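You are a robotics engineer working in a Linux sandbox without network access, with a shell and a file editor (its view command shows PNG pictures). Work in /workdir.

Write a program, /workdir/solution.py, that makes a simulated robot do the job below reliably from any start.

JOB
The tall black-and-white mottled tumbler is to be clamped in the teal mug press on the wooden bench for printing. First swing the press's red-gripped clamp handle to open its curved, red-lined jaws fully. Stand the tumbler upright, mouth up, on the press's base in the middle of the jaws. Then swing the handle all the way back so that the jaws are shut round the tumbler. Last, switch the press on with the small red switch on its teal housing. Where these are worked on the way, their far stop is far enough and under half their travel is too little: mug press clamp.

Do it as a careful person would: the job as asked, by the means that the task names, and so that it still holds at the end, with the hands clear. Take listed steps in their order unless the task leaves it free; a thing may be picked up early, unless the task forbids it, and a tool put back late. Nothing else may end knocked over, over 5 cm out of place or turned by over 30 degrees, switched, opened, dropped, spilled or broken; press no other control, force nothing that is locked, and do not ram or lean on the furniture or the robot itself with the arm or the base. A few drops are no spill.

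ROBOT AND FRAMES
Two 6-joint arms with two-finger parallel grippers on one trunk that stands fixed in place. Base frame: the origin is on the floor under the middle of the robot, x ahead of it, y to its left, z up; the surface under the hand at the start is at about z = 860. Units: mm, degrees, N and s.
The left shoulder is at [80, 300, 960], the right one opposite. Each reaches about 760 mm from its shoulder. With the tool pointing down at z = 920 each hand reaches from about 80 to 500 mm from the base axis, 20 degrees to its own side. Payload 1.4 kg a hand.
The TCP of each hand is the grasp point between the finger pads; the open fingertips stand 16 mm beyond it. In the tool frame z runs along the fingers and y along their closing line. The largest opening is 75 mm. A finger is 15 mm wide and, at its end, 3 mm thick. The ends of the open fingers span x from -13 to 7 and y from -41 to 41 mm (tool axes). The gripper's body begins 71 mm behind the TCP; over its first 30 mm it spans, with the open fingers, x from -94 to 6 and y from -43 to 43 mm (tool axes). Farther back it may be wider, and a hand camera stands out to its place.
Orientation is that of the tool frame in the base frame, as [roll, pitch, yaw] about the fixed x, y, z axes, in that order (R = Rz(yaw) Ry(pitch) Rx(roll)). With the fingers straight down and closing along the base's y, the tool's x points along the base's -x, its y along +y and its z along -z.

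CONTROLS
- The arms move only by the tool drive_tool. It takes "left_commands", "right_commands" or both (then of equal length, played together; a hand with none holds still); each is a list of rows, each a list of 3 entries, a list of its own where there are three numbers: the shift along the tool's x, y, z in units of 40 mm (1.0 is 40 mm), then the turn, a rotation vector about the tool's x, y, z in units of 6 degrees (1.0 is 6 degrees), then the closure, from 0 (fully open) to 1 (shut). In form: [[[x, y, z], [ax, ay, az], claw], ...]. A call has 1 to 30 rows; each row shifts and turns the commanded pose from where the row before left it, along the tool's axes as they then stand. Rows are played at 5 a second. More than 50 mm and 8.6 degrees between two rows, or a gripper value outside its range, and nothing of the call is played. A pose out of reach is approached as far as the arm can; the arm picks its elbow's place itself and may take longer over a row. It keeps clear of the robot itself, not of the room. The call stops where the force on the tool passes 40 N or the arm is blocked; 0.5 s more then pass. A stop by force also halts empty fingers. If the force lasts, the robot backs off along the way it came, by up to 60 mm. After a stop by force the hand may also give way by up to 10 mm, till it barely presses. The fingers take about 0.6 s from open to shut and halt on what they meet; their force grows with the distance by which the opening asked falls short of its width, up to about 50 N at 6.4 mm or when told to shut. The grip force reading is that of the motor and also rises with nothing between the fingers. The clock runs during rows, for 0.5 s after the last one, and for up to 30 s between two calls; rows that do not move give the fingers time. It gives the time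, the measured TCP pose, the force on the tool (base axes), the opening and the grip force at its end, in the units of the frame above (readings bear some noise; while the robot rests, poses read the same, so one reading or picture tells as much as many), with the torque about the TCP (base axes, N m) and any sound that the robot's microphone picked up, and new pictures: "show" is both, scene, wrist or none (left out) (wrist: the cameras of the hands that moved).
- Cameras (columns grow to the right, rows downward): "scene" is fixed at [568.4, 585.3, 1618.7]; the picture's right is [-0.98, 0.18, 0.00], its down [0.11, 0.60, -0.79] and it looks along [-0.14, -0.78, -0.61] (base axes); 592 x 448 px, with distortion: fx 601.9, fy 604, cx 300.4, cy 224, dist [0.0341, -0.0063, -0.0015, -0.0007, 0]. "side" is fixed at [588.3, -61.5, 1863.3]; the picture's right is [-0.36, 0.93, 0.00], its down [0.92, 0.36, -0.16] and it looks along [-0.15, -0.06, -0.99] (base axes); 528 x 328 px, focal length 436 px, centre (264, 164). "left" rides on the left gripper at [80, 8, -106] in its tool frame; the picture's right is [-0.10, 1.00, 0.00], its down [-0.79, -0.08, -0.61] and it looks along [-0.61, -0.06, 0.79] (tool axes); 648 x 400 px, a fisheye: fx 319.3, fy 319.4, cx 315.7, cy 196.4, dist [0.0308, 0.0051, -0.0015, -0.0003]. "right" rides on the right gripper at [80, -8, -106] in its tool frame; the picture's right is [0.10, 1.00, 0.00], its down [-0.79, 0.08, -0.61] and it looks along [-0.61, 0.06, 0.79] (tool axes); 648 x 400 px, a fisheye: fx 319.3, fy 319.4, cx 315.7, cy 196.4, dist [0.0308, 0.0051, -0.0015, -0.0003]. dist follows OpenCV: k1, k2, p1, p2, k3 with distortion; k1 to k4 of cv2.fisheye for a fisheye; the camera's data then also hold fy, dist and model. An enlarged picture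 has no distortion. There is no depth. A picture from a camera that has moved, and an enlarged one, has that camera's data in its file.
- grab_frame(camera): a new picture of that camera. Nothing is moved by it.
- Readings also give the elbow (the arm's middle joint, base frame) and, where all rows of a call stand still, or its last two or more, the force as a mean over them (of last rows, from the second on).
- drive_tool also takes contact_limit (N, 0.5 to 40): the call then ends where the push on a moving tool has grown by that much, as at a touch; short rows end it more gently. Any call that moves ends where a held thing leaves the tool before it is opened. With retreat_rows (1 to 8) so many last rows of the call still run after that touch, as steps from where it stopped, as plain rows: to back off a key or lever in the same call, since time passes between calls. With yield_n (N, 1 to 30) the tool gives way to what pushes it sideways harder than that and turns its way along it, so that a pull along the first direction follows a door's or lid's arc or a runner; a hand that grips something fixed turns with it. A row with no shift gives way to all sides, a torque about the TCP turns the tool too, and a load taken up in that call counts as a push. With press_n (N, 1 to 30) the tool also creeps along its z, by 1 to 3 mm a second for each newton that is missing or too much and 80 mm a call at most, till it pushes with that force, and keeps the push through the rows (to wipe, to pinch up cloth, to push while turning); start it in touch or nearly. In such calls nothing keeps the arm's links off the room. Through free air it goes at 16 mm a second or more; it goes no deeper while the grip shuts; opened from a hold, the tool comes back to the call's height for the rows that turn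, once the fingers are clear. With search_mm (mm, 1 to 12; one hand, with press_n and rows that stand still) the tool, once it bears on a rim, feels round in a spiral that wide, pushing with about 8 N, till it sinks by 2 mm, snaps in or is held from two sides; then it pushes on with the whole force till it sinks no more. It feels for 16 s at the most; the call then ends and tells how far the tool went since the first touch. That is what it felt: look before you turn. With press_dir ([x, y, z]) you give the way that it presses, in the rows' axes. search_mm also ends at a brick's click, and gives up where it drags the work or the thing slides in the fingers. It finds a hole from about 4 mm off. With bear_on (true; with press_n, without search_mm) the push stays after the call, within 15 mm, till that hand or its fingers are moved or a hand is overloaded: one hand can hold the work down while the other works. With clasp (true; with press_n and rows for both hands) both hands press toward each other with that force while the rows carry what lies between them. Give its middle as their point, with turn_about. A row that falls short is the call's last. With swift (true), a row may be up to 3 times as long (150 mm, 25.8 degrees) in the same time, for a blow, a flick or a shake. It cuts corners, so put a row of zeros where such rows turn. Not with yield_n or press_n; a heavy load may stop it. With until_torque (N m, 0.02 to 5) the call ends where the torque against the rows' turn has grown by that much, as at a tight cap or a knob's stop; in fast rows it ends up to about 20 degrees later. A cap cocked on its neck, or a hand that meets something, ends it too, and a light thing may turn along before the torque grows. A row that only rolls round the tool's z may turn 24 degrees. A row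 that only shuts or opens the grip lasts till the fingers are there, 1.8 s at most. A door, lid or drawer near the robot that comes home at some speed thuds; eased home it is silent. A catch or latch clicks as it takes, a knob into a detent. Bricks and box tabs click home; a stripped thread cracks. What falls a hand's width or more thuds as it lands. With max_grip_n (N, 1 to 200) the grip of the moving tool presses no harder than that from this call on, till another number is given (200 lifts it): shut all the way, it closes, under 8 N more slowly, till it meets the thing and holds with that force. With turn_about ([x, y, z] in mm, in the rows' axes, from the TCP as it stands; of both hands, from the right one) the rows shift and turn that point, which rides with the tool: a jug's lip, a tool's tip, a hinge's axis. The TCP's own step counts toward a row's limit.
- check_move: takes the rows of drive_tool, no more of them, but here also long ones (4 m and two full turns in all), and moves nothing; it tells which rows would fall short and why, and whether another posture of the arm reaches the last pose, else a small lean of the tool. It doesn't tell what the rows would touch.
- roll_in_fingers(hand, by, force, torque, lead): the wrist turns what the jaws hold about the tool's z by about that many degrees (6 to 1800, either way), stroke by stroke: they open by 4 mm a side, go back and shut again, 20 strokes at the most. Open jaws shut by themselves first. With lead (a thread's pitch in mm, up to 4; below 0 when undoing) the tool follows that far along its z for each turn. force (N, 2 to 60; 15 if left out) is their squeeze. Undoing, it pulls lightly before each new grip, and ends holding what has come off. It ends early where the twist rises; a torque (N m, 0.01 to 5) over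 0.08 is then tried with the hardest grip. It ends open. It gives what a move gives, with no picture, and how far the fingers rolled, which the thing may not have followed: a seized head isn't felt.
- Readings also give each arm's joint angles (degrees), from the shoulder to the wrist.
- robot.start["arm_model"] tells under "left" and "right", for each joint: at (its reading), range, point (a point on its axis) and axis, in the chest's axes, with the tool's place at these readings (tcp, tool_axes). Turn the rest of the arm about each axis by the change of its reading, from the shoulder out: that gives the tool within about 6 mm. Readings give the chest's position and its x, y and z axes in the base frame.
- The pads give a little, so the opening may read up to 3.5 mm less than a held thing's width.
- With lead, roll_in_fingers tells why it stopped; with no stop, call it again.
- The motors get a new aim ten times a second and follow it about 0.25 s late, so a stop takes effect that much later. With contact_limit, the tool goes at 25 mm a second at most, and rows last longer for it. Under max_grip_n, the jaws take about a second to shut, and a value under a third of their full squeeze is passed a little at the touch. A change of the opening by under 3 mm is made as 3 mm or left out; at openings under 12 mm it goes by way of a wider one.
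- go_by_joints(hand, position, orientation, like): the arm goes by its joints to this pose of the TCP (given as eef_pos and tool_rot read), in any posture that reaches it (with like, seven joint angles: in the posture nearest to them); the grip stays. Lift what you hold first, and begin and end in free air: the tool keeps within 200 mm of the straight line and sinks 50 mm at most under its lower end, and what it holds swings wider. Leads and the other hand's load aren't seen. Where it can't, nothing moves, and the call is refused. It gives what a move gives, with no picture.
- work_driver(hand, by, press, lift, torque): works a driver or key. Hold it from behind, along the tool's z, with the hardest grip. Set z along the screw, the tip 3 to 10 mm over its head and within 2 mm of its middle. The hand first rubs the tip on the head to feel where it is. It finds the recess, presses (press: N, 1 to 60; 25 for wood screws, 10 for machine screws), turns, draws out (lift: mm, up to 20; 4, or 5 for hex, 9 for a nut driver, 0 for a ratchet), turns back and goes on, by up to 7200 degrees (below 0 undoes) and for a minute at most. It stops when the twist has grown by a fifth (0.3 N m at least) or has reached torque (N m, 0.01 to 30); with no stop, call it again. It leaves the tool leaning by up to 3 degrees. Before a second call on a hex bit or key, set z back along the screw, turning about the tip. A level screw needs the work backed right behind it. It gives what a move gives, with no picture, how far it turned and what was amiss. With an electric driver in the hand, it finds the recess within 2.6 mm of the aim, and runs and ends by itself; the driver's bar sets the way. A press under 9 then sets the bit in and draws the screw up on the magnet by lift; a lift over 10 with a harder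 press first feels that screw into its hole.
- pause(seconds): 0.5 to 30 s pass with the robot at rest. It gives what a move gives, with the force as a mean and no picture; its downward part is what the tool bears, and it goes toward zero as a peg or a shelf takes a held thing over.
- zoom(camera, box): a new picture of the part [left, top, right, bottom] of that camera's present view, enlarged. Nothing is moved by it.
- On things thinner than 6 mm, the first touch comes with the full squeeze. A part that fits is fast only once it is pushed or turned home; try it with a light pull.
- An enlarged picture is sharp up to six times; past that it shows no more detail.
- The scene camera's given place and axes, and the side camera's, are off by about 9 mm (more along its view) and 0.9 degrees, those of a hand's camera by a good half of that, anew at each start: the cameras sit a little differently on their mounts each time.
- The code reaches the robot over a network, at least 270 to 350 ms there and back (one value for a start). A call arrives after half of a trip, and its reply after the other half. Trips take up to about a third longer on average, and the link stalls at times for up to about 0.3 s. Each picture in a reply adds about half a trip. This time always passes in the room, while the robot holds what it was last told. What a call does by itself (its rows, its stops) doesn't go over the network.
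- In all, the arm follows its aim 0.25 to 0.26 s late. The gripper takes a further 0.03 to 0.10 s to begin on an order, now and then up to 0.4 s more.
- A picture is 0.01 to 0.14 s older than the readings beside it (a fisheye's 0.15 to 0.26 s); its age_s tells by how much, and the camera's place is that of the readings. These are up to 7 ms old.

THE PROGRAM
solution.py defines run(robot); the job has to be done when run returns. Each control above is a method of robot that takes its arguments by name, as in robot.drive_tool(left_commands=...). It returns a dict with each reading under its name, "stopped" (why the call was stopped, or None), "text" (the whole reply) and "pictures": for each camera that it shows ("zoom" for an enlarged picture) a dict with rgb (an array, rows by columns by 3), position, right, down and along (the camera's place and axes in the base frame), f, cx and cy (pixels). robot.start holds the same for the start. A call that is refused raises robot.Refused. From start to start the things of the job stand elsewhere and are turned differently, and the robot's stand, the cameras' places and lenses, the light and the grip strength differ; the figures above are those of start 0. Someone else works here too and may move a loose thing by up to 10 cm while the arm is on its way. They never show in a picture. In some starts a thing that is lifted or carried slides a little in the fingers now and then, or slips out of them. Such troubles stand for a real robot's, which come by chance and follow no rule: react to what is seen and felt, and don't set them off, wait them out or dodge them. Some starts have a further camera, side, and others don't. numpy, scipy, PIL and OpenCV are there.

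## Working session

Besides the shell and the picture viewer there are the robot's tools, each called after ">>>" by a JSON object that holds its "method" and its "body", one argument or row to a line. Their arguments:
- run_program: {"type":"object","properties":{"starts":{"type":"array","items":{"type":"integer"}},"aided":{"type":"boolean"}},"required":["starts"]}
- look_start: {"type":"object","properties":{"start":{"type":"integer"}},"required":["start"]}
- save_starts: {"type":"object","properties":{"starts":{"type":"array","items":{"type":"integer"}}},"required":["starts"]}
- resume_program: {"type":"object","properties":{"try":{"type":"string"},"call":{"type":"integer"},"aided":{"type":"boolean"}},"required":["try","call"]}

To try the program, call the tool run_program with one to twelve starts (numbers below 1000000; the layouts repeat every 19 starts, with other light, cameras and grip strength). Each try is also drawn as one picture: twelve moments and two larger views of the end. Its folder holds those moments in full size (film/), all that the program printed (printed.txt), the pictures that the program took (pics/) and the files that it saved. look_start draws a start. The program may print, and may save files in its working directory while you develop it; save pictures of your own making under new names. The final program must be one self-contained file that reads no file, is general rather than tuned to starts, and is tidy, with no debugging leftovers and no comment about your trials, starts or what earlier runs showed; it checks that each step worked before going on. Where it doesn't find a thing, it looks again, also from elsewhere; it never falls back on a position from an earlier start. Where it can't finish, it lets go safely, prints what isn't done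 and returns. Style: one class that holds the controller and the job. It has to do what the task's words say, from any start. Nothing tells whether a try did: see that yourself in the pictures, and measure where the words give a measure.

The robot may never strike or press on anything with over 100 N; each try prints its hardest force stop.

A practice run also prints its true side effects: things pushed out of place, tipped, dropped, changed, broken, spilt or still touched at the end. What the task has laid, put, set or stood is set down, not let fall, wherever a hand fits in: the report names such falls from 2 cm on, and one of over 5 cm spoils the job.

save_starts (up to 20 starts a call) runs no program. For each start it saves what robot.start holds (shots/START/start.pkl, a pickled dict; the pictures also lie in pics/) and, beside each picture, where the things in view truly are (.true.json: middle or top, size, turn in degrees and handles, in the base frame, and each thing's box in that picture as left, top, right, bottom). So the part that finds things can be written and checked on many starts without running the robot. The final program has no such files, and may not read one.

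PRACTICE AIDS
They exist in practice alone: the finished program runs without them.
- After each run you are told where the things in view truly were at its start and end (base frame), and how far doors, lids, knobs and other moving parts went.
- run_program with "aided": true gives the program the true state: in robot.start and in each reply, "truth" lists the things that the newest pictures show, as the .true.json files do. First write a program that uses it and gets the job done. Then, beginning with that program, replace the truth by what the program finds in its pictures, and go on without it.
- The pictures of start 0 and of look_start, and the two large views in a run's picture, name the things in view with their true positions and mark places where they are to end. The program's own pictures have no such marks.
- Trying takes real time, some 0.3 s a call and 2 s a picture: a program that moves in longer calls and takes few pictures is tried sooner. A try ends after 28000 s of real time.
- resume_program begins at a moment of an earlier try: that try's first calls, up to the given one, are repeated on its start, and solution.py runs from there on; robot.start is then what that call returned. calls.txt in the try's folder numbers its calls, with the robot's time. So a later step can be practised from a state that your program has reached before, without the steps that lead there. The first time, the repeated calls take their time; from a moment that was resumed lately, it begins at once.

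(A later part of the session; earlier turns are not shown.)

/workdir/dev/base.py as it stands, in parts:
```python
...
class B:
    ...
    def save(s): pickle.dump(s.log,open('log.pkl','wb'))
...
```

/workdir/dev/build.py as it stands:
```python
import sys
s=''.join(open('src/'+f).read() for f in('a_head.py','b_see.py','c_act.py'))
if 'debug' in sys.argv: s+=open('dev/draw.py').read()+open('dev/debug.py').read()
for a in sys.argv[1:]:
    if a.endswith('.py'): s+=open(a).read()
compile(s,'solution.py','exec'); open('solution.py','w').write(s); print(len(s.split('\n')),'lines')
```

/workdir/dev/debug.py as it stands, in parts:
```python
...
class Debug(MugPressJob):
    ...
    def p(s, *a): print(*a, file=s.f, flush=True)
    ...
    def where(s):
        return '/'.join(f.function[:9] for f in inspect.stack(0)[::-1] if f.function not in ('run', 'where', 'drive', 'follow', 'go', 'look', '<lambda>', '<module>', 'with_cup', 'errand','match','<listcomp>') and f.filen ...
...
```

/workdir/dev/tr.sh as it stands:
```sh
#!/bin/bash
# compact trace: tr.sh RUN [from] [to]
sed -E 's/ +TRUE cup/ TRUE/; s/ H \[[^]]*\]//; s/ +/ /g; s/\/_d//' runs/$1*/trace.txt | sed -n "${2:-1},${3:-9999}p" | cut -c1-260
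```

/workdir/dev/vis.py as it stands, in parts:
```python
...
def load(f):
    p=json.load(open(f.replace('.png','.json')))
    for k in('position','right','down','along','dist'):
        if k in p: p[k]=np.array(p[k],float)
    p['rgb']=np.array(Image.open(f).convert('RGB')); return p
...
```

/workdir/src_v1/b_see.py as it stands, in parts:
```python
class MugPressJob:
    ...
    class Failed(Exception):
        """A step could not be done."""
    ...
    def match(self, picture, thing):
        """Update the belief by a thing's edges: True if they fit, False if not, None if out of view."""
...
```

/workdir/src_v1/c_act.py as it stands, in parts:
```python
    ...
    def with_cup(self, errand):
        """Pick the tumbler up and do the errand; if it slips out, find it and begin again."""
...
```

View /workdir/runs/014_start28/film.png

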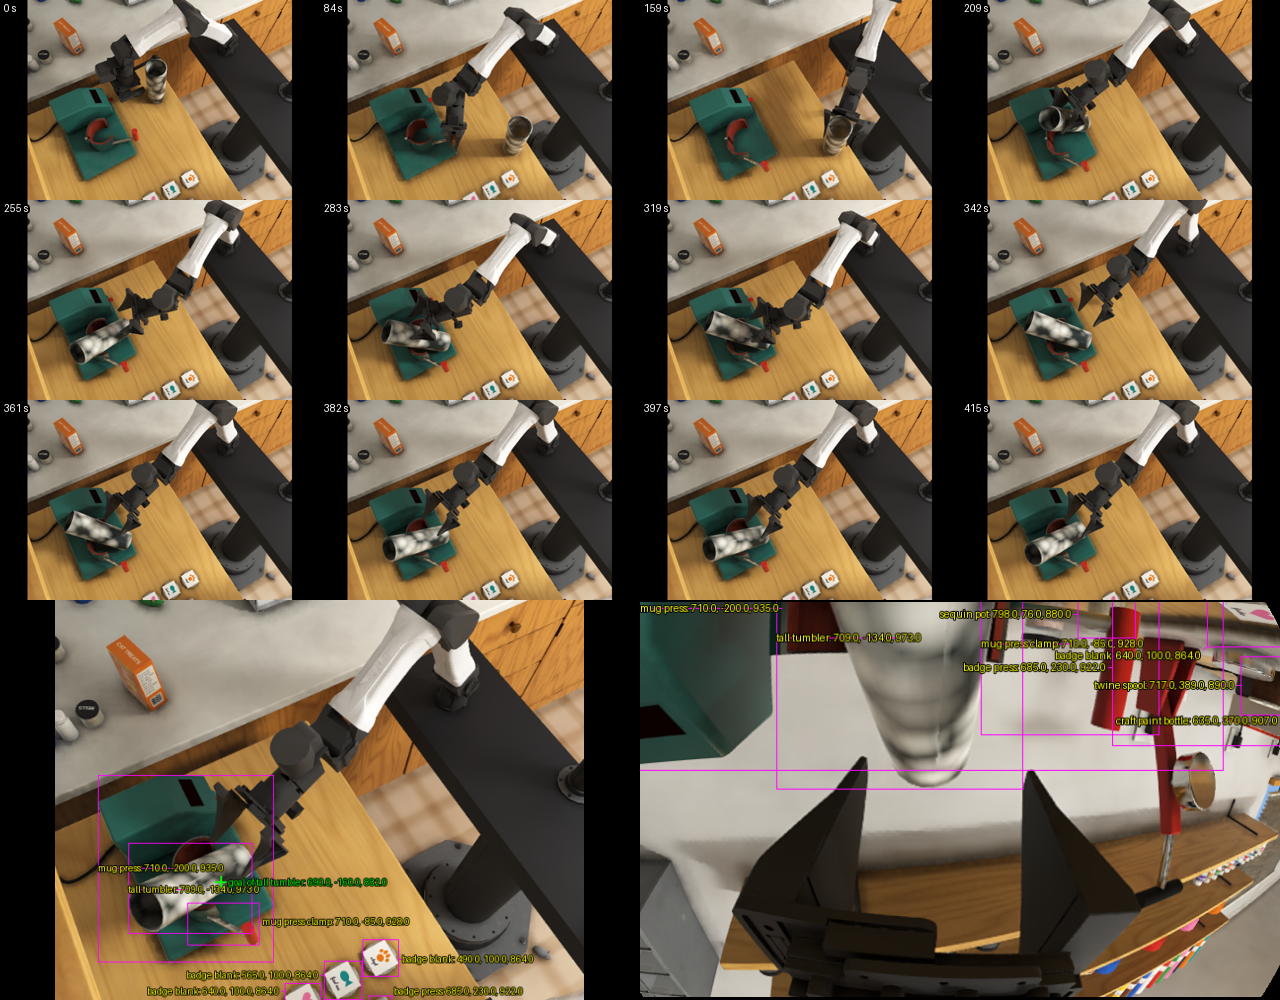

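```bash
cd /workdir && n=$(grep -n stand_cup runs/014_start28/trace.txt | head -1 | cut -d: -f1); dev/tr.sh 014_start28 $((n+8)) $((n+58)) | sed -E 's/lead \[[^]]*\]//; s/ P \[[^]]*\]//; s/ press .*//'
```

```text
149.5 stand_cup/pick_cup/travel 3 [352. -57.3 971.5 39.5 15.7]  F [ 0.7 -0.7 2.4] o 74.9 g 0.0 
 50sc[p:+0.87/348 c:+0.78/116] 51ri[p:+0.74/246 c:+0.77/75] cup [430.6 5.6 860. ] [-0. 0.2] inhand [-28.7 -3.6 97.6] TRUE [423.0, 7.0] tilt 0 foot 860.0
152.2 stand_cup/pick_cup/close_in_/servo 2 [359.6 -51.4 972.7 39.6 15.5]  F [-3.4 -1.7 -0.1] o 74.9 g 0.0 
 52ri[p:+0.77/231 c:+0.85/73] cup [431.4 5.4 860. ] [-0. 0.2] inhand [-26.1 -3.2 88.3] TRUE [423.0, 7.0] tilt 0 foot 860.0
155.1 stand_cup/pick_cup/close_in_/servo 6 [403.3 -21.1 974.4 39.1 15. ]  F [-3.6 -2. 0.7] o 74.9 g 0.1 
 53ri[p:+0.73/195 c:+0.91/54] cup [431.7 5.6 860. ] [-0. 0.2] inhand [-9.8 2.2 38.1] TRUE [423.0, 7.0] tilt 0 foot 860.0
157.0 stand_cup/pick_cup/close_in_/servo 1 [401. -19.3 975.4 39.6 15. ]  F [ 2.7 2.4 -0.3] o 74.9 g 0.1 
 54ri[p:+0.73/190 c:+0.92/53] cup [431.1 6.1 860. ] [-0. 0.2] inhand [-9.6 1. 38.3] TRUE [423.0, 7.0] tilt 0 foot 860.0
159.4 stand_cup/pick_cup/close_in_/servo 4 [429.9 6. 974.7 39.5 15.3]  F [-3.7 -2.4 -0. ] o 74.9 g 0.2 
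 55ri[p:+0.73/146 c:+0.92/26] cup [431.1 6. 860. ] [-0. 0.2] inhand [-0.3 -1.1 0.7] TRUE [423.0, 7.0] tilt 0 foot 860.0
160.9 stand_cup/pick_cup/close_in_/relax 1 [429.5 6.7 975. 39.5 15. ]  F [1.3 0.5 0.2] o 74.9 g 0.1 
163.4 stand_cup/pick_cup/close_in_/grip 0 [429.7 6.6 975. 39.4 15. ]  F [0.8 0.3 0.6] o 65.1 g 60.1 
165.2 stand_cup/seat_cup/carry/servo 2 [ 434.9 9.2 1009.3 39.4 11.8]  F [-0.4 0.1 -1.8] o 66.1 g 59.9 
 56sc[p:+0.85/348 c:+0.63/41] 57ri[p:+1.00/76 c:+0.73/26] cup [432.4 7.6 895. ] [-3.3 -2.5] inhand [ 0.7 0.1 -3.1] TRUE [425.0, 10.0] tilt 0 foot 860.0
168.0 stand_cup/seat_cup/carry/servo 3 [ 437.2 10.3 1009.9 39.3 12.8]  F [-4. -2.2 0. ] o 66.1 g 59.9 
 58sc[p:+0.86/347 c:+0.67/39] 59ri[p:+0.96/81 c:+0.85/26] cup [434.1 8.5 895.6] [-2.6 -2.2] inhand [ 0.7 0.2 -3.8] TRUE [427.0, 12.0] tilt 1 foot 860.0
 route 18 gap 70 38 38 top 990 [ 553.5 -156.4 990. 16.2 15. ]
173.5 stand_cup/seat_cup/carry 12 [ 521.9 -91.7 1008.7 25.4 12.5]  F [-3.1 0.1 2. ] o 66.1 g 60.1 
 60sc[p:+0.87/348 c:+0.58/66] 61ri[p:+0.90/96 c:+0.81/26] cup [519.8 -92.8 895.9] [-1.5 -1.5] inhand [ 0.6 -0.3 -3. ] TRUE [512.0, -90.0] tilt 1 foot 860.0
 route 6 gap 64 38 38 top 990 [ 553.5 -156.4 990. 16.2 15. ]
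177.8 stand_cup/seat_cup/carry 6 [ 562.7 -148. 1009.8 17.2 11.1]  F [-6.3 -0.1 1.8] o 66.1 g 60.5 
 62sc[p:+0.90/349 c:-0.48/71] 63ri[p:+0.89/122 c:+0.81/26] 64si[p:+0.62/373 c:+0.72/72 c:+0.71/70] 65sc[p:+0.89/348 c:-0.49/70 c:+0.60/70] 66ri[p:+0.92/116 c:+0.81/26 c:+0.62/26] cup [ 558.6 -145.8 885.7] [-3.5 0.1] inhand [10.4 
182.8 stand_cup/seat_cup/servo 2 [ 568.9 -152.8 1011.8 16.8 14.5]  F [-5.5 -0.5 0.1] o 66.1 g 59.9 
 67sc[p:+0.88/349 c:+0.70/74] 68ri[p:+0.84/122 c:+0.77/26] cup [ 566.4 -152.6 884. ] [1.7 0.1] inhand [12.9 0.5 0.7] TRUE [557.0, -153.0] tilt 3 foot 860.0
185.4 stand_cup/seat_cup/servo 2 [ 569. -156.3 1018.5 15.5 13.1]  F [ 4. 0.7 -2.8] o 66.1 g 60.5 
 69sc[p:+0.87/348 c:+0.74/77] 70ri[p:+0.86/135 c:+0.54/26] cup [ 568. -156.9 888. ] [1.2 0.3] inhand [15. 0. 2.5] TRUE [558.0, -158.0] tilt 2 foot 867.0
187.7 stand_cup/seat_cup/servo 1 [ 565.4 -154. 1024.3 16.4 12.1]  F [ 6.5 1.7 -1.6] o 66.1 g 59.7 
 71sc[p:+0.89/348 c:+0.77/77] 72ri[p:+0.83/100 c:+0.77/26] cup [ 565. -153.9 891.6] [0.3 0.3] inhand [17.4 0.2 3.4] TRUE [556.0, -156.0] tilt 1 foot 874.0
192.3 stand_cup/seat_cup/servo 12 [ 672.9 -148.5 1001. 14.1 16.8]  F [-12.6 -1. -2.8] o 66.1 g 59.8 
 73sc[p:+0.81/253 c:-0.17/53] 74ri[p:-0.48/93 c:-0.00/26] 75si[p:+0.59/348 c:+0.87/53 c:+0.83/41] 76sc[p:+0.80/254 c:-0.14/51 c:-0.38/53] 77ri[p:-0.47/93 c:-0.00/25 c:-0.00/26] cup [ 676.8 -147.6 867.4] [ 8.6 -0.5] inhand [16.4 -
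197.9 stand_cup/seat_cup/servo 5 [ 674.1 -152. 1020.5 12.9 9.3]  F [ 7.2 2.4 -2.2] o 66.1 g 59.9 
 78sc[p:+0.87/247 c:-0.26/66] 79ri[p:-0.41/88 c:-0.00/25] 80si[p:+0.60/348 c:+0.85/82 c:+0.84/82] 81sc[p:+0.88/247 c:-0.25/64 c:-0.25/63] 82ri[p:-0.44/87 c:-0.00/28 c:-0.00/28] cup [ 682.3 -151.6 887.2] [ 2.4 -0.5] inhand [16.4 -
203.1 stand_cup/seat_cup/servo 3 [ 691.8 -170.3 1026.5 11.5 7. ]  F [-8.6 -1.4 -3. ] o 66.1 g 60.8 
 83sc[p:+0.89/215 c:-0.34/70] 84ri[p:-0.43/98 c:-0.00/29] 85si[p:+0.59/340 c:+0.84/76 c:+0.80/83] 86sc[p:+0.88/215 c:-0.17/66 c:-0.15/66] 87ri[p:-0.44/98 c:-0.00/29 c:-0.00/27] cup [ 700.8 -171.2 896.1] [0.5 0.4] inhand [14. -2.4
208.0 stand_cup/seat_cup/servo 1 [ 690.7 -168.2 1028.3 11.6 6.1]  F [ 6.7 1.1 -2.5] o 66.1 g 60.1 
 88sc[p:+0.88/217 c:-0.35/84] 89ri[p:-0.47/92 c:-0.00/28] 90si[p:+0.59/340 c:+0.78/77 c:+0.75/80] 91sc[p:+0.88/217 c:-0.23/66 c:-0.19/79] 92ri[p:-0.48/92 c:-0.03/32 c:-0.03/32] cup [ 699.8 -170.4 903.4] [ 0.5 -0.4] inhand [ 8.9 -4
213.1 stand_cup/seat_cup/servo 2 [ 689.8 -167.6 1022.3 11. 5.3]  F [ 1.2 -0.5 0.8] o 66.1 g 60.1 
 93sc[p:+0.82/236 c:-0.35/69] 94ri[p:+0.50/100 c:-0.03/31] 95si[p:+0.59/340 c:+0.78/81 c:+0.82/82] 96sc[p:+0.85/236 c:-0.25/61 c:-0.35/62] 97ri[p:-0.48/100 c:-0.03/31 c:-0.03/31] cup [ 698.4 -171.9 901.2] [0.5 0.3] inhand [ 8.5 -
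218.0 stand_cup/seat_cup/servo 1 [ 690.3 -164.7 1025.6 11.2 3.6]  F [ 0.2 -0.8 1.6] o 66.1 g 59.7 
 98sc[p:+0.89/220 c:-0.41/69] 99ri[p:+0.55/91 c:-0.06/31] 100si[p:+0.59/344 c:+0.73/77 c:+0.73/84] 101sc[p:+0.88/220 c:-0.22/64 c:-0.25/79] 102ri[p:+0.54/92 c:-0.06/31 c:-0.03/32] cup [ 699. -168.2 908.6] [-0.1 0.8] inhand [ 2.2 -
224.4 stand_cup/seat_cup/set_down 9 [ 694.3 -164.3 1023.8 10.7 -1.6]  F [-1. -0.9 4. ] o 66.1 g 60.1 
225.9 stand_cup/seat_cup/set_down/relax 1 [ 694.5 -164.6 1024.2 10.7 -1.7]  F [3. 0.2 0.5] o 66.1 g 60.1 
228.4 stand_cup/seat_cup/set_down/grip 0 [ 694.5 -164.6 1024. 10.7 -1.7]  F [2.1 0.3 1. ] o 74.9 g 0.1 
 103ri[p:-0.16/79] 104si[p:+0.55/328 c:+0.50/74 c:+0.52/66] 105sc[p:+0.73/202 c:-0.17/70 c:-0.20/70] 106ri[p:-0.15/79 c:-0.24/51 c:-0.20/51] cup [ 720.7 -165.1 882. ] [ 0.4 -0.1] inhand [27.9 -4.7 26. ] TRUE [692.0, -137.0] tilt 5
233.3 stand_cup/seat_cup/set_down 6 [ 658.2 -175.3 1012.6 10.7 0.2]  F [ 5.1 1.5 -0.9] o 74.9 g 0.1 
235.4 tand_cup/seat_cup/set_down/back_off 4 [ 592.1 -188.5 1003.8 10.3 2. ]  F [ 4.9 0.5 -0.6] o 74.9 g 0.0 
 107sc[p:+0.72/298 c:-0.18/97] 108ri[p:+0.68/152 c:-0.11/71] 109si[p:+0.61/315 c:-0.36/111 c:+0.64/92] 110sc[p:+0.74/300 c:-0.16/97 c:-0.18/102] 111ri[p:+0.69/148 c:-0.08/72 c:-0.04/72] 112si[p:+0.54/356 c:+0.68/90 c:+0.60/99] 113sc[p:+0.72/290 c:-0.10/102 c:-
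243.9 stand_cup/pick_cup/grip 0 [ 588.8 -188.3 1006.8 10.5 0.9]  F [ 3.6 0.1 -0.6] o 74.9 g 0.1 
248.6 stand_cup/pick_cup/close_in_/servo 17 [ 622.8 -153.9 978.1 -19.7 17.6]  F [-6.2 -3.9 -1.2] o 74.9 g 0.2 
 115ri[p:+0.72/242 c:-0.03/75] 116si[p:+0.54/339 c:+0.74/84 c:+0.70/86] 117sc[p:+0.71/296 c:-0.07/101 c:-0.16/116] 118ri[p:+0.72/242 c:-0.13/63 c:-0.07/56] cup [ 702.5 -187.6 882. ] [ 0.4 -1.6] inhand [-44.1 -9.9 75.2] TRUE [692.0
253.7 stand_cup/pick_cup/close_in_/servo 3 [ 614.3 -157.1 987.5 -19.7 16.4]  F [ 4.6 1.7 -0.2] o 74.9 g 0.1 
```

```bash
cd /workdir && cat > dev/held.py <<'E'
import sys,re,glob
for d in sorted(sum([glob.glob(f'runs/{a}*') for a in sys.argv[1:]],[])):
    L=open(d+'/trace.txt').read().split('\n'); out=[]; z=o=None
    for l in L:
        m=re.match(r' *([\d.]+) (\S+) \d+ \[([^\]]*)\].* o (\S+) g (\S+)',l)
        if m:
            st=[float(x) for x in m.group(3).split()]; o=float(m.group(4)); g=float(m.group(5)); w=m.group(2)
            if 'close_in_/grip' in w and o<72: out.append('\n  GRIP t%s o%.1f z%.0f |'%(m.group(1),o,st[2]))
            continue
        m=re.search(r'TRUE cup \[([^\]]*)\] tilt (\S+) foot (\S+)',l)
        if m and o and 55<o<72 and g>30:
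            c=[float(x) for x in re.search(r' cup \[([^\]]*)\]',l).group(1).split()]
            out.append('o%.1f h%.0f f%.0f e%+.0f t%s|'%(o,st[2]-float(m.group(3)),float(m.group(3))-860,c[2]-float(m.group(3)),m.group(2)))
    print(d[5:],*out[:36])
E
python dev/held.py 014_start19 014_start20 014_start22 014_start27 014_start28 014_start31 014_start24
```

```text
014_start19 
  GRIP t30.4 o65.5 z977 | o65.5 h119 f19 e+1 t1| o65.5 h118 f18 e+2 t1| o65.5 h119 f21 e+2 t2| 
  GRIP t155.9 o65.1 z975 | o65.1 h117 f13 e+2 t1| o65.1 h115 f20 e-1 t1| o65.1 h113 f36 e-2 t0| o65.1 h114 f42 e-2 t0| o65.1 h113 f36 e-1 t1| o65.1 h113 f39 e-1 t0| o65.1 h113 f37 e-1 t1|
014_start20 
  GRIP t30.9 o69.6 z976 | o69.6 h118 f19 e+0 t1| o69.6 h118 f18 e+1 t2| o69.6 h119 f17 e+0 t2| 
  GRIP t151.7 o69.6 z974 | o69.6 h116 f18 e+1 t1| o69.6 h114 f18 e+2 t0| o69.6 h114 f17 e-1 t0| o69.6 h113 f36 e+0 t1| o69.6 h114 f35 e+0 t1| o69.6 h113 f36 e-1 t1|
014_start22 
  GRIP t29.0 o68.9 z976 | o68.9 h117 f20 e+1 t1| o68.9 h117 f16 e+2 t1| o66.5 h156 f-1 e+35 t3| 
  GRIP t154.0 o65.3 z979 | o65.3 h120 f17 e+1 t0| o65.3 h118 f19 e+0 t2| o65.3 h116 f34 e+2 t1| o65.3 h117 f35 e+3 t1| o65.3 h119 f34 e+3 t1| o65.3 h118 f33 e+1 t0|
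014_start24 
  GRIP t51.8 o67.7 z975 | o67.7 h118 f19 e+2 t1| o67.7 h116 f18 e+2 t0| o67.7 h119 f15 e+4 t2| o67.7 h120 f12 e+2 t2| 
  GRIP t179.4 o67.1 z976 | o67.1 h119 f17 e+1 t1| o65.3 h116 f19 e-0 t1| o65.3 h114 f38 e-0 t0| o65.3 h113 f31 e+1 t1| o65.3 h115 f38 e-1 t0| o65.3 h113 f39 e-1 t1|
014_start27 
  GRIP t43.9 o64.9 z977 | o64.9 h119 f18 e+1 t0| o64.9 h122 f17 e+5 t3| o64.9 h122 f12 e+5 t2| 
  GRIP t165.2 o64.9 z974 | o64.9 h116 f22 e+2 t1| o64.9 h115 f22 e+1 t2| o64.9 h114 f16 e-2 t2| o64.9 h111 f37 e+1 t1| o64.9 h112 f35 e+1 t1| o64.9 h112 f36 e+2 t1| o64.7 h116 f29 e+6 t4| o64.7 h112 f26 e+3 t0| o64.7 h110 f30 e+2 t1|
014_start28 
  GRIP t35.6 o65.5 z973 | o65.5 h114 f18 e+2 t1| o65.5 h115 f18 e+4 t2| o65.5 h117 f11 e+5 t2| 
  GRIP t163.4 o65.1 z975 | o66.1 h149 f0 e+35 t0| o66.1 h150 f0 e+36 t1| o66.1 h149 f0 e+36 t1| o66.1 h150 f0 e+26 t1| o66.1 h152 f0 e+24 t3| o66.1 h152 f7 e+21 t2| o66.1 h150 f14 e+18 t1| o66.1 h141 f0 e+7 t35| o66.1 h144 f16 e+11 t30| o66.1 h146 f20 e+16 t27| o66.1 h147 f21 e+22 t26| o66.1 h147 f15 e+26 t25| o66.1 h151 f15 e+34 t24| 
  GRIP t376.1 o0.0 z1018 | 
  GRIP t407.9 o0.0 z1010 |
014_start31 
  GRIP t31.4 o65.1 z975 | o65.1 h117 f20 e+1 t1| o65.1 h116 f17 e+1 t1| o65.1 h117 f18 e+1 t0| 
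  GRIP t149.2 o65.1 z976 | o65.1 h117 f19 e+0 t1| o65.9 h142 f-1 e+28 t5| o65.9 h142 f-1 e+26 t5| o65.9 h141 f6 e+26 t3| o65.9 h134 f9 e+19 t37| o65.9 h135 f9 e+17 t36| o65.9 h134 f17 e+11 t36| o65.9 h136 f17 e+9 t35| o65.9 h137 f25 e+7 t33| o65.9 h138 f26 e+5 t32| 
  GRIP t234.6 o65.6 z993 | o65.6 h126 f17 e+16 t53| o65.6 h129 f13 e+20 t49| o65.6 h129 f18 e+21 t46| o65.6 h127 f17 e+20 t45| 
  GRIP t305.9 o0.0 z1035 | 
  GRIP t352.0 o0.0 z1024 | 
  GRIP t400.1 o0.0 z965 | 
  GRIP t453.0 o0.0 z962 |
```

```bash
cd /workdir && ls runs/014_start28/pics | sed -n 100,116p | tr '\n' ' '; head -5 runs/014_start28/calls.txt; cat dev/mont.py; cd runs/014_start28 && python - <<'E'
from PIL import Image
import glob
fs=['v056_scene.png','v060_scene.png','v062_scene.png','v071_scene.png','v073_scene.png','v083_scene.png']
W=Image.new('RGB',(1500,1000))
for i,f in enumerate(fs):
    im=Image.open(f); s=im.size[0]/592
    W.paste(im.crop([int(x*s) for x in(170,60,500,390)]).resize((500,500),Image.LANCZOS),(i%3*500,i//3*500))
W.save('/tmp/m.png')
E
```

```text
065_scene.png 066_right.json 066_right.png 066_scene.json 066_scene.png 067_right.json 067_right.png 068_right.json 068_right.png 069_right.json 069_right.png 070_right.json 070_right.png 074_right.json 074_right.png 074_scene.json 074_scene.png 1 1.2 s grab_frame
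2 1.7 s grab_frame
3 2.3 s grab_frame
4 5.6 s drive_tool
5 9.1 s drive_tool
import sys
from PIL import Image
out=sys.argv[1]; cols=int(sys.argv[2]); fs=sys.argv[3:]
ims=[Image.open(f).convert('RGB') for f in fs]
w=max(i.width for i in ims); h=max(i.height for i in ims)
W=Image.new('RGB',(w*cols,h*((len(ims)+cols-1)//cols)))
for k,i in enumerate(ims): W.paste(i,((k%cols)*w,(k//cols)*h))
W.save(out)
```

View /tmp/m.png

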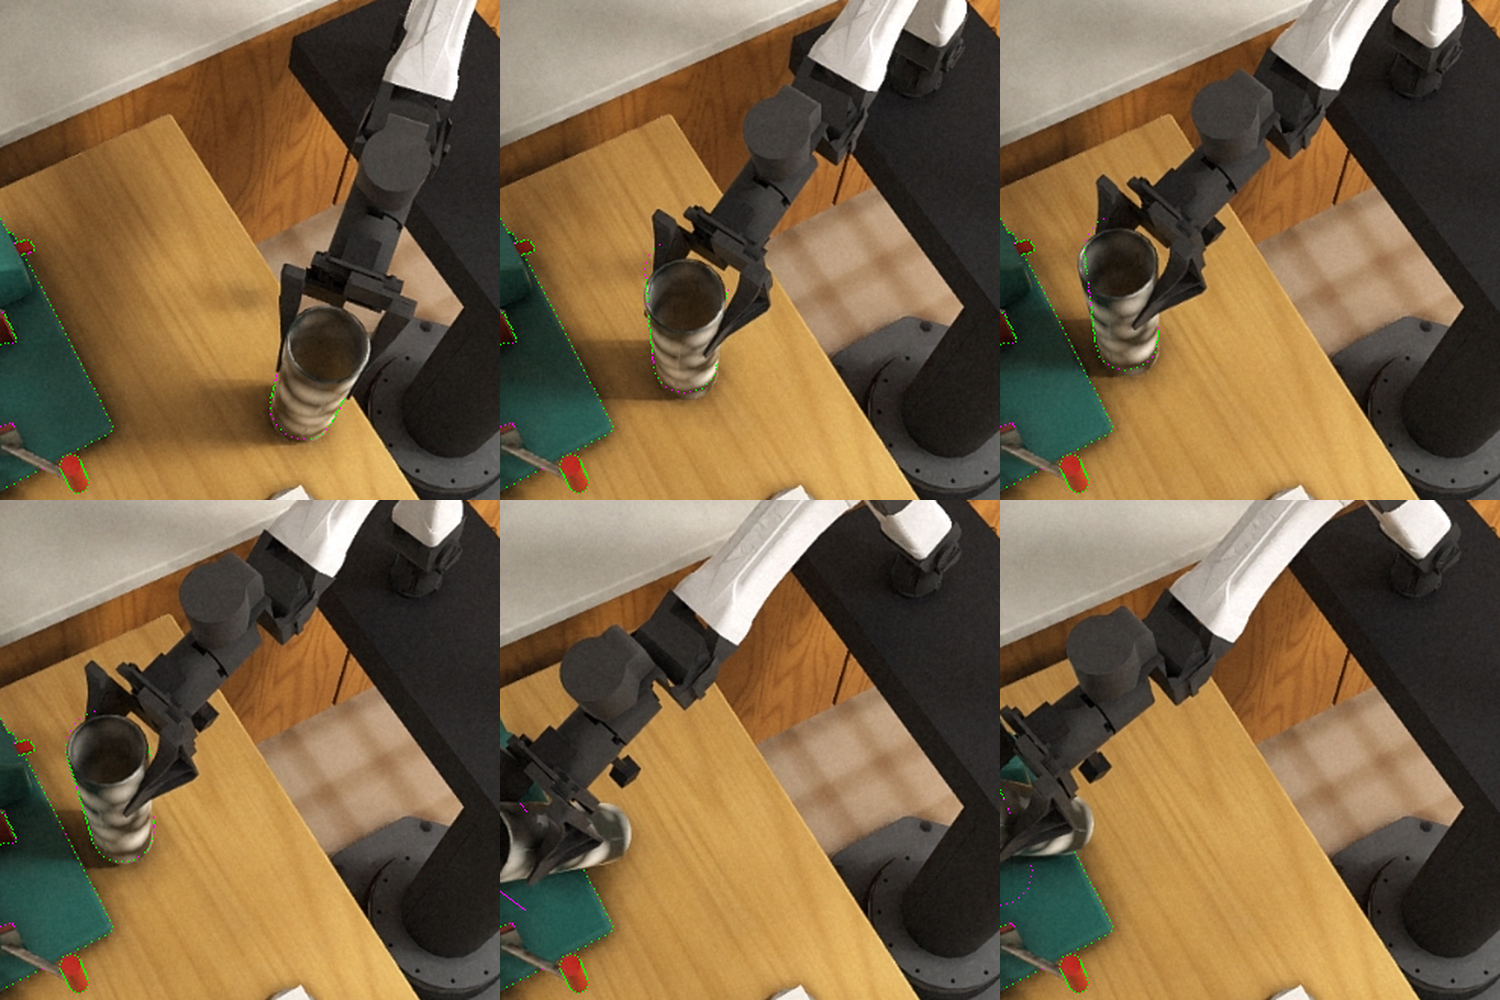

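```bash
cd /workdir/runs/014_start28 && ls pics | grep right.png | sed -n 30,48p | tr '\n' ' '; python ../../dev/mont.py /tmp/m.png 3 v055_right.png v057_right.png v061_right.png v068_right.png v072_right.png v074_right.png; python - <<'E'
from PIL import Image
im=Image.open('/tmp/m.png'); im.resize((1620,int(im.height*1620/im.width)),Image.LANCZOS).save('/tmp/m.png')
E
cd /workdir; python - <<'E'
import json,glob,numpy as np
for d in sorted(glob.glob('runs/014*')):
    f=sorted(glob.glob(d+'/pics/*scene.json'))[0]; j=json.load(open(f)); g=sorted(glob.glob(d+'/pics/*side.json'))
    print(d[-7:],np.round(j['position']),np.round(j['along'],2),round(j['f']), np.round(json.load(open(g[0]))['position']) if g else None)
E
```

```text
067_right.png 068_right.png 069_right.png 070_right.png 074_right.png 075_right.png 076_right.png 077_right.png 080_right.png 081_right.png 082_right.png 083_right.png 084_right.png 087_right.png 088_right.png 091_right.png 092_right.png 095_right.png 096_right.png start19 [ 576. -583. 1618.] [-0.1   0.62 -0.78] 590 [ 607.  206. 1834.]
start20 [ 562. -566. 1714.] [-0.15  0.53 -0.83] 602 [ 116. -356. 2160.]
start22 [ 710. -477. 1657.] [-0.34  0.47 -0.82] 565 [ 168.   35. 1831.]
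start23 [ 776. -408. 1692.] [-0.37  0.32 -0.87] 537 [ 626.  -77. 2202.]
start24 [ 823. -733. 1946.] [-0.34  0.5  -0.79] 602 [ 386. -327. 1845.]
start25 [ 714. -606. 1610.] [-0.35  0.58 -0.74] 602 [ 348.   48. 1884.]
start26 [ 328.  556. 1622.] [ 0.1  -0.79 -0.6 ] 602 [ 414.  -84. 1856.]
start27 [ 649.  435. 1702.] [-0.22 -0.65 -0.73] 602 [ 454. -104. 2207.]
start28 [ 676.  207. 1827.] [-0.22 -0.4  -0.89] 602 [ 767. -295. 2153.]
start29 [ 260. -674. 2018.] [ 0.11  0.48 -0.87] 602 [ 173.  234. 1823.]
start31 [ 384.  652. 1552.] [-0.   -0.85 -0.52] 602 [ 276.  -50. 1865.]
start32 [ 792. -811. 1833.] [-0.28  0.61 -0.74] 602 [ 590.  -48. 1865.]
```

View /tmp/m.png

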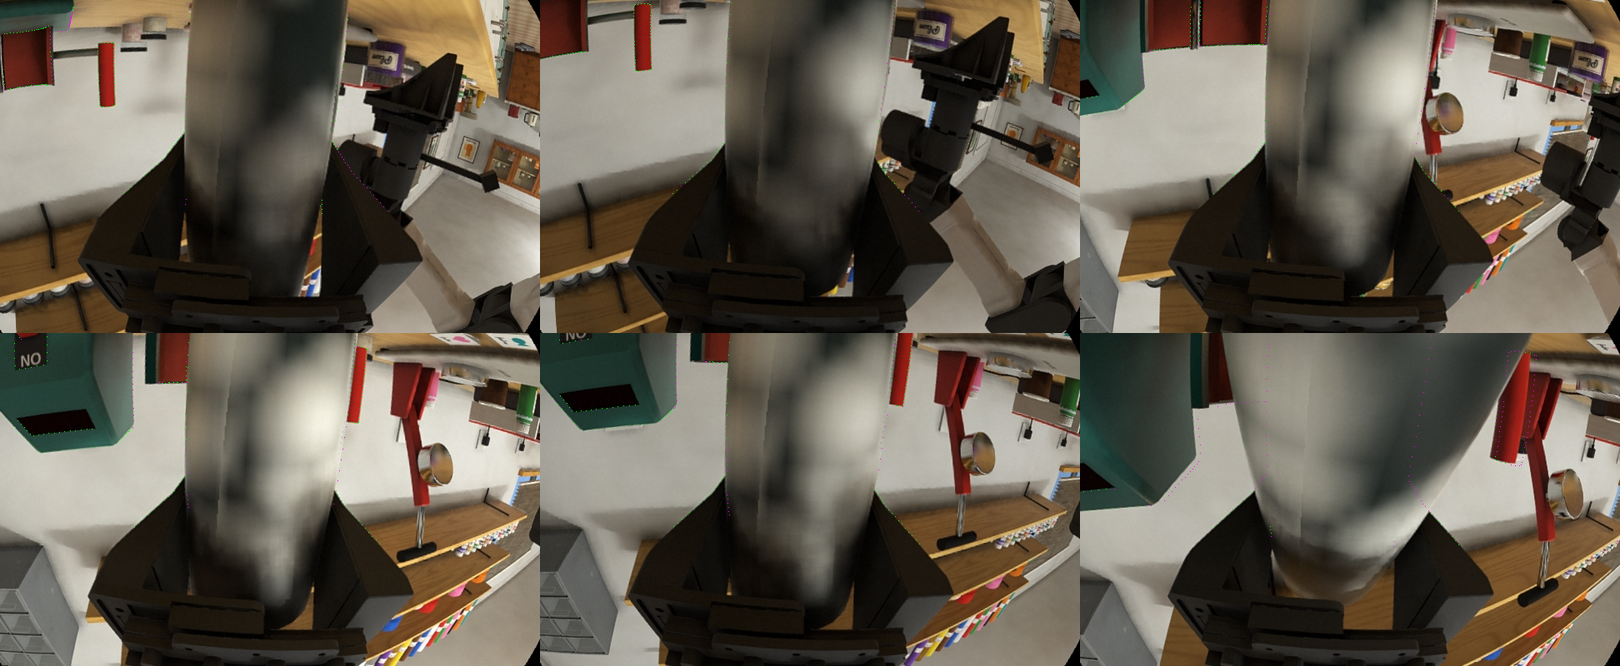

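```bash
cd /workdir && cat > dev/x_dump.py <<'E'

DUMP = []
_look = Debug.look
def _l(s, reply=None):
    P = _look(s, reply); w = s.where()
    if (s.held is not None or 'close_in' in w) and not (DUMP and DUMP[-1]['t'] == s.readings['clock']):
        DUMP.append(dict(t=s.readings['clock'], where=w, state=s.state.copy(), cov=s.covariance.copy(), held=s.held, known=set(s.known),
            readings={k: v for k, v in s.readings.items() if k not in ('pictures',)}, truth=s.T.get('tall tumbler'),
            pics=[{k: v for k, v in p.items() if k != 'smooth'} for p in P]))
    return P
Debug.look = _l
def _stand(s):
    try: s.with_cup(s.seat_cup)
    finally: pickle.dump(DUMP, open('holds.pkl', 'wb'))
    raise s.Failed('enough')
Debug.stand_cup = _stand
E
python dev/build.py debug dev/x_dump.py; dev/tr.sh 014_start23 30 110 | sed -E 's/lead \[[^]]*\]//; s/ cup \[.*TRUE \[[^]]*\] tilt [^ ]* foot [^ ]*//' | cut -c1-190
```

```text
1233 lines
 49.2 open_clam/park_cup/set_down 6 [438.7 22.2 979.1 40.5 13.9]  F [-0.7 -0.9 0.7] o 68.6 g 57.3 
 50.6 open_clam/park_cup/set_down/relax 1 [438.6 22.2 978.7 40.5 14. ]  F [ 0.4 -0.2 -0.1] o 68.6 g 56.7 
 53.1 open_clam/park_cup/set_down/grip 0 [438.7 22. 978.6 40.5 14. ]  F [ 0.4 0.2 -0.2] o 74.9 g 0.0 
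 27ri[p:+0.55/65 c:+0.91/32] P [ 690.6 -160.7 -0.1 -0. 0. ] press [690.0, -160.0] 0.0 jaw 0.0 sw -0.0
 55.6 open_clam/park_cup/set_down 6 [409.8 -3.9 973.3 40.4 14.9]  F [2.3 2.5 0.2] o 74.9 g 0.0 
 57.6 pen_clam/park_cup/set_down/back_off 4 [360.1 -47.4 970.3 40.3 15.2]  F [ 3.2 3.2 -0.9] o 74.9 g 0.1 
 28sc[p:+0.87/272 c:+0.72/116] 29ri[p:+0.72/179 c:+0.81/78] P [ 690.4 -161. -0.1 -0. 0. ] press [690.0, -160.0] 0.0 jaw 0.0 sw -0.0
 61.0 open_clam/free_catc/reach_for/grip 0 [359.3 -46.6 971.1 40.5 14.2]  F [ 2.2 2. -1. ] o 42.1 g 0.1 
 route 10 gap 46 31 31 top 1000 [ 563.5 -153.6 992.6 57.9 27. ]
 64.5 pen_clam/free_catc/reach_for/travel 6 [ 483. -133.4 985.4 50.9 26.4]  F [-5.2 0.2 -1.2] o 42.1 g 0.1 
 30sc[p:+0.86/272 c:+0.68/116] 31ri[p:+0.80/187 c:+0.78/87] P [ 689.9 -161.1 -0.1 -0. 0. ] press [690.0, -160.0] 0.0 jaw 0.0 sw -0.0
 route 4 gap 53 31 31 top 994 [ 563. -153.7 992.6 57.9 27. ]
 68.7 pen_clam/free_catc/reach_for/travel 4 [ 561.2 -153.8 987.6 57.7 27.9]  F [-6. 0.6 -1.6] o 42.1 g 0.0 
 32sc[p:+0.88/272 c:+0.69/116] 33ri[p:+0.78/201 c:+0.88/93] P [ 689.7 -161. -0.1 -0. 0. ] press [690.0, -160.0] 0.0 jaw 0.0 sw -0.0
 71.7 open_clam/free_catc/reach_for/servo 4 [ 578.2 -124.5 970.7 58. 27.7]  F [-7.2 -0.8 -0.8] o 42.1 g 0.1 
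 34ri[p:+0.78/156 c:+0.80/90] P [ 689.7 -160.8 -0.1 -0. 0. ] press [690.0, -160.0] 0.0 jaw 0.0 sw -0.0
 73.6 open_clam/free_catc/reach_for/servo 1 [ 582.1 -124.3 974.1 57.8 26.9]  F [-1.2 -0.8 -1.9] o 42.1 g 0.1 
 35ri[p:+0.74/155 c:+0.83/90] P [ 689.6 -160.8 -0.1 -0. 0. ] press [690.0, -160.0] 0.0 jaw 0.0 sw -0.0
 76.5 open_clam/free_catc/reach_for/servo 6 [606.6 -83.4 950.4 58. 27. ]  F [-6.8 -1.8 0. ] o 42.1 g 0.1 
 36ri[p:+0.88/131 c:+0.94/50] P [ 689.6 -160.9 -0.1 -0. 0. ] press [690.0, -160.0] 0.0 jaw 0.0 sw -0.0
 78.6 open_clam/free_catc 4 [610.1 -73.7 941.9 57.9 27.7]  F [-7.9 -2.9 0.3] o 42.1 g 0.0 
 81.0 open_clam/free_catc/grip_hand/grip 0 [611.3 -75.1 941.1 57. 28.1]  F [-3.2 -1.9 1.1] o 14.0 g 57.2 
 83.5 open_clam/free_catc/strain 5 [610.5 -72.4 941. 57.1 28. ]  F [-6.7 -8.8 3.5] o 14.0 g 57.1 
 85.9 open_clam/free_catc/strain 5 [610. -69.2 940.6 57.2 28. ]  F [ -6.9 -14.6 7.2] o 14.0 g 57.6 
 88.0 open_clam/free_catc/strain 3 [610.1 -67.5 940.3 56.9 27.9]  F [ -7.7 -18.8 10.7] o 14.0 g 57.1 
 89.8 open_clam/free_catc/strain 2 [610.6 -65.9 940.6 56.9 27.8]  F [-19.5 -22.9 8.5] o 14.0 g 56.8 
 92.3 open_clam/free_catc/strain 5 [609.6 -64. 939.4 57.1 28.1]  F [-14.4 -24.3 12.3] o 14.0 g 56.8 
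 94.2 open_clam/free_catc/strain 2 [618.2 -48.6 940.6 57.5 25.2]  F [ -5. -20.7 11.4] o 14.3 g 57.5 
 97.1 open_clam/free_catc/strain 5 [650. -25.4 944.4 52.8 21. ]  F [ 2.9 -15.6 6.8] o 14.0 g 56.6 stopped in row 8 (right hand): the arm was blocked; the commanded pose is now the measured o
100.2 open_clam/free_catc 0 [649.9 -25.4 944.3 52.8 21. ]  F [4.6 0.5 0.6] o 14.0 g 56.8 
 37sc[p:+0.75/206] 38ri[p:+0.53/64] P [ 689.8 -161. -0.1 20.8 0. ] press [690.0, -160.0] 0.0 jaw 21.0 sw -0.0
103.7 open_clam/free_catc 5 [658.1 -24.4 941.1 44. 25.9]  F [-9.3 -5.4 -3.9] o 13.8 g 57.0 
105.2 open_clam/free_catc/leave_han/relax 1 [657.5 -24.1 941.8 44.5 25.3]  F [10.5 2.2 1.8] o 14.0 g 56.9 
107.6 open_clam/free_catc/leave_han/grip 0 [655.2 -20.6 939.4 45.7 25.7]  F [5.1 1.3 0.5] o 42.1 g 0.0 
110.5 open_clam/free_catc/leave_han 8 [588. -92.6 978.5 47. 26.6]  F [ 6.4 0.7 -0.5] o 42.1 g 0.9 heard: click
 39sc[p:+0.78/221] 40ri[p:+0.73/149] P [ 688.8 -161.1 0.2 0.2 0. ] press [689.0, -160.0] 0.0 jaw 0.0 sw -0.0
113.9 open_clam/free_catc/reach_for/grip 0 [587.9 -92.2 981. 47.4 26.2]  F [ 5.1 0.3 -0.2] o 42.1 g 0.8 
 route 16 gap 15 15 31 top 1069 [ 561.9 -153.7 992.6 58.1 27. ]
117.5 pen_clam/free_catc/reach_for/travel 6 [ 578.9 -87.7 1048.5 50.8 23.5]  F [7.5 1.3 2.1] o 42.1 g 0.1 
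 41sc[p:+0.82/253 c:+0.80/46] 42ri[p:+0.78/45 c:+1.00/47] P [ 689. -161.2 0.2 0. 0. ] press [689.0, -160.0] 0.0 jaw 0.0 sw -0.0
 route 5 gap 48 31 31 top 1045 [ 562.1 -154.5 992.6 58.2 27. ]
121.7 pen_clam/free_catc/reach_for/travel 5 [ 562.4 -152.2 989.3 60.4 27.6]  F [-4.8 0.3 -0.6] o 42.1 g 0.2 
 43sc[p:+0.85/272 c:+0.66/116] 44ri[p:+0.72/179 c:+0.89/90] P [ 688.9 -161.2 0.3 0.1 0. ] press [689.0, -160.0] 0.0 jaw 0.0 sw -0.0
124.6 open_clam/free_catc/reach_for/servo 4 [ 577.3 -121.7 971.3 60.6 28. ]  F [-6.9 -1.2 -1.2] o 42.1 g 0.0 
 45ri[p:+0.76/169 c:+0.77/86] P [ 688.7 -160.9 0.3 0.1 0. ] press [689.0, -160.0] 0.0 jaw 0.0 sw -0.0
126.7 open_clam/free_catc/reach_for/servo 2 [ 578.5 -122.5 968.3 59.9 27.8]  F [ 8.4 -0.2 0.5] o 42.1 g 0.0 
 46ri[p:+0.72/158 c:+0.83/86] P [ 688.7 -160.9 0.3 0.1 0. ] press [689.0, -160.0] 0.0 jaw 0.0 sw -0.0
128.6 open_clam/free_catc/reach_for/servo 1 [ 580.9 -125.1 971.4 59. 27.6]  F [5. 0.1 0.1] o 42.1 g 0.1 
 47ri[p:+0.80/169 c:+0.84/87] P [ 688.8 -161.1 0.3 0. 0. ] press [689.0, -160.0] 0.0 jaw 0.0 sw -0.0
131.4 open_clam/free_catc/reach_for/servo 6 [604.3 -82.4 950.9 59. 26.9]  F [-7.9 -2.2 -0.5] o 42.1 g 0.0 
 48ri[p:+0.86/129 c:+0.92/49] P [ 688.8 -160.9 0.4 0. 0. ] press [689.0, -160.0] 0.0 jaw 0.0 sw -0.0
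133.7 open_clam/free_catc 4 [605.7 -74.8 939.3 58.3 28.6]  F [-12.2 -3.2 -0.7] o 42.1 g 0.2 
136.4 open_clam/free_catc/grip_hand/grip 0 [609.1 -76. 940.7 57.9 28.6]  F [-5.3 -1.5 0.6] o 14.3 g 58.0 
138.8 open_clam/free_catc/strain 5 [607.8 -72.8 940.6 58.7 28.5]  F [-6.2 -8.2 3.1] o 14.3 g 56.8 
141.2 open_clam/free_catc/strain 5 [607. -69.5 940.4 59.2 28.3]  F [ -4.2 -14.2 8.5] o 14.3 g 56.8 
143.3 open_clam/free_catc/strain 3 [607.8 -67.3 940.7 59. 28.1]  F [ -5.7 -19.3 9.6] o 14.3 g 56.4 
145.1 open_clam/free_catc/strain 2 [608.9 -66.1 940.5 58.5 28. ]  F [ -9.4 -21.7 11.2] o 14.3 g 57.0 
147.0 open_clam/free_catc/strain 2 [610.7 -62. 940.9 58.5 27.6]  F [-13.6 -22.7 10.2] o 14.3 g 57.1 
149.0 open_clam/free_catc/strain 3 [630.1 -33.3 942.8 57.8 22.6]  F [ 5.7 -12.5 6.7] o 14.8 g 56.7 
150.3 open_clam/free_catc 0 [630.2 -33.2 942.8 57.9 22.5]  F [ 6.7 -12.4 6.6] o 14.8 g 56.8 
 49sc[p:+0.75/209] 50ri[p:+0.56/63] P [ 688.2 -159.9 0.5 14.7 0. ] press [689.0, -160.0] 0.0 jaw 14.8 sw -0.0
153.9 open_clam/free_catc 5 [658.5 -30.4 941.2 41.9 25.9]  F [-10. -5.2 -4.4] o 13.8 g 57.3 
155.3 open_clam/free_catc/leave_han/relax 1 [658.6 -30.2 941.6 42. 25.6]  F [5.8 1.4 0.5] o 14.0 g 56.9 
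157.8 open_clam/free_catc/leave_han/grip 0 [656.4 -27. 940.6 43.5 25.8]  F [4.2 1.2 0.4] o 42.1 g 0.1 
160.4 open_clam/free_catc/leave_han 7 [ 583.7 -103.2 979.6 43.9 27.4]  F [ 6.5 -0.5 -0.1] o 42.1 g 0.7 heard: click
 51sc[p:+0.77/226] 52ri[p:+0.74/175] P [ 689. -160.4 0.4 -0.1 0. ] press [689.0, -160.0] 0.0 jaw 0.1 sw -0.0
163.8 open_clam/free_catc/reach_for/grip 0 [ 580.7 -100.7 981.9 44.7 27. ]  F [ 3.4 -0.7 -0.5] o 42.1 g 1.3 
 route 8 gap 11 11 31 top 1060 [ 561.9 -154.4 992.6 58.5 27. ]
167.9 pen_clam/free_catc/reach_for/travel 8 [ 561.8 -152.1 988.2 60.7 27.4]  F [0.7 0. 2.2] o 42.1 g 0.0 
 53sc[p:+0.86/272 c:+0.66/116] 54ri[p:+0.71/192 c:+0.91/88] P [ 688.9 -160.6 0.5 0. 0. ] press [689.0, -160.0] 0.0 jaw 0.0 sw -0.0
170.9 open_clam/free_catc/reach_for/servo 4 [ 582.2 -124. 973.9 59. 27.4]  F [-6.8 -1.3 -0.6] o 42.1 g 0.2 
 55ri[p:+0.77/167 c:+0.81/89] P [ 688.8 -160.4 0.5 0. 0. ] press [689.0, -160.0] 0.0 jaw 0.0 sw -0.0
173.8 open_clam/free_catc/reach_for/servo 6 [604.3 -83.4 949.2 58.9 27.2]  F [-8.8 -1.9 -0.6] o 42.1 g 0.1 
 56ri[p:+0.85/130 c:+0.92/51] P [ 688.8 -160.5 0.5 0. 0. ] press [689.0, -160.0] 0.0 jaw 0.0 sw -0.0
175.8 open_clam/free_catc 4 [608.3 -74.7 941.1 58.3 28. ]  F [-3.9 -2.6 0.1] o 41.9 g 0.0 
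178.4 open_clam/free_catc/grip_hand/grip 0 [609. -75.2 941.1 58.3 28. ]  F [-5.6 -1.9 0.4] o 14.0 g 56.6 
180.9 open_clam/free_catc/strain 5 [607.9 -72. 941.2 58.9 28. ]  F [-4. -8.1 3.8] o 14.0 g 57.1 
183.1 open_clam/free_catc/strain 4 [607.4 -68.9 941. 59.3 27.8]  F [ -1.4 -14.2 8.8] o 14.0 g 57.0 
185.4 open_clam/free_catc/strain 4 [608.4 -66.5 941.5 59.1 27.4]  F [ -6.5 -18.3 9.7] o 14.3 g 56.8 
187.2 open_clam/free_catc/strain 2 [609.4 -64.7 941.4 58.8 27.4]  F [-19.8 -22.9 7.6] o 14.3 g 57.0 
189.9 open_clam/free_catc/strain 6 [608.9 -61.2 940.5 59. 27.4]  F [-11.5 -23.8 12. ] o 14.3 g 56.8 
```

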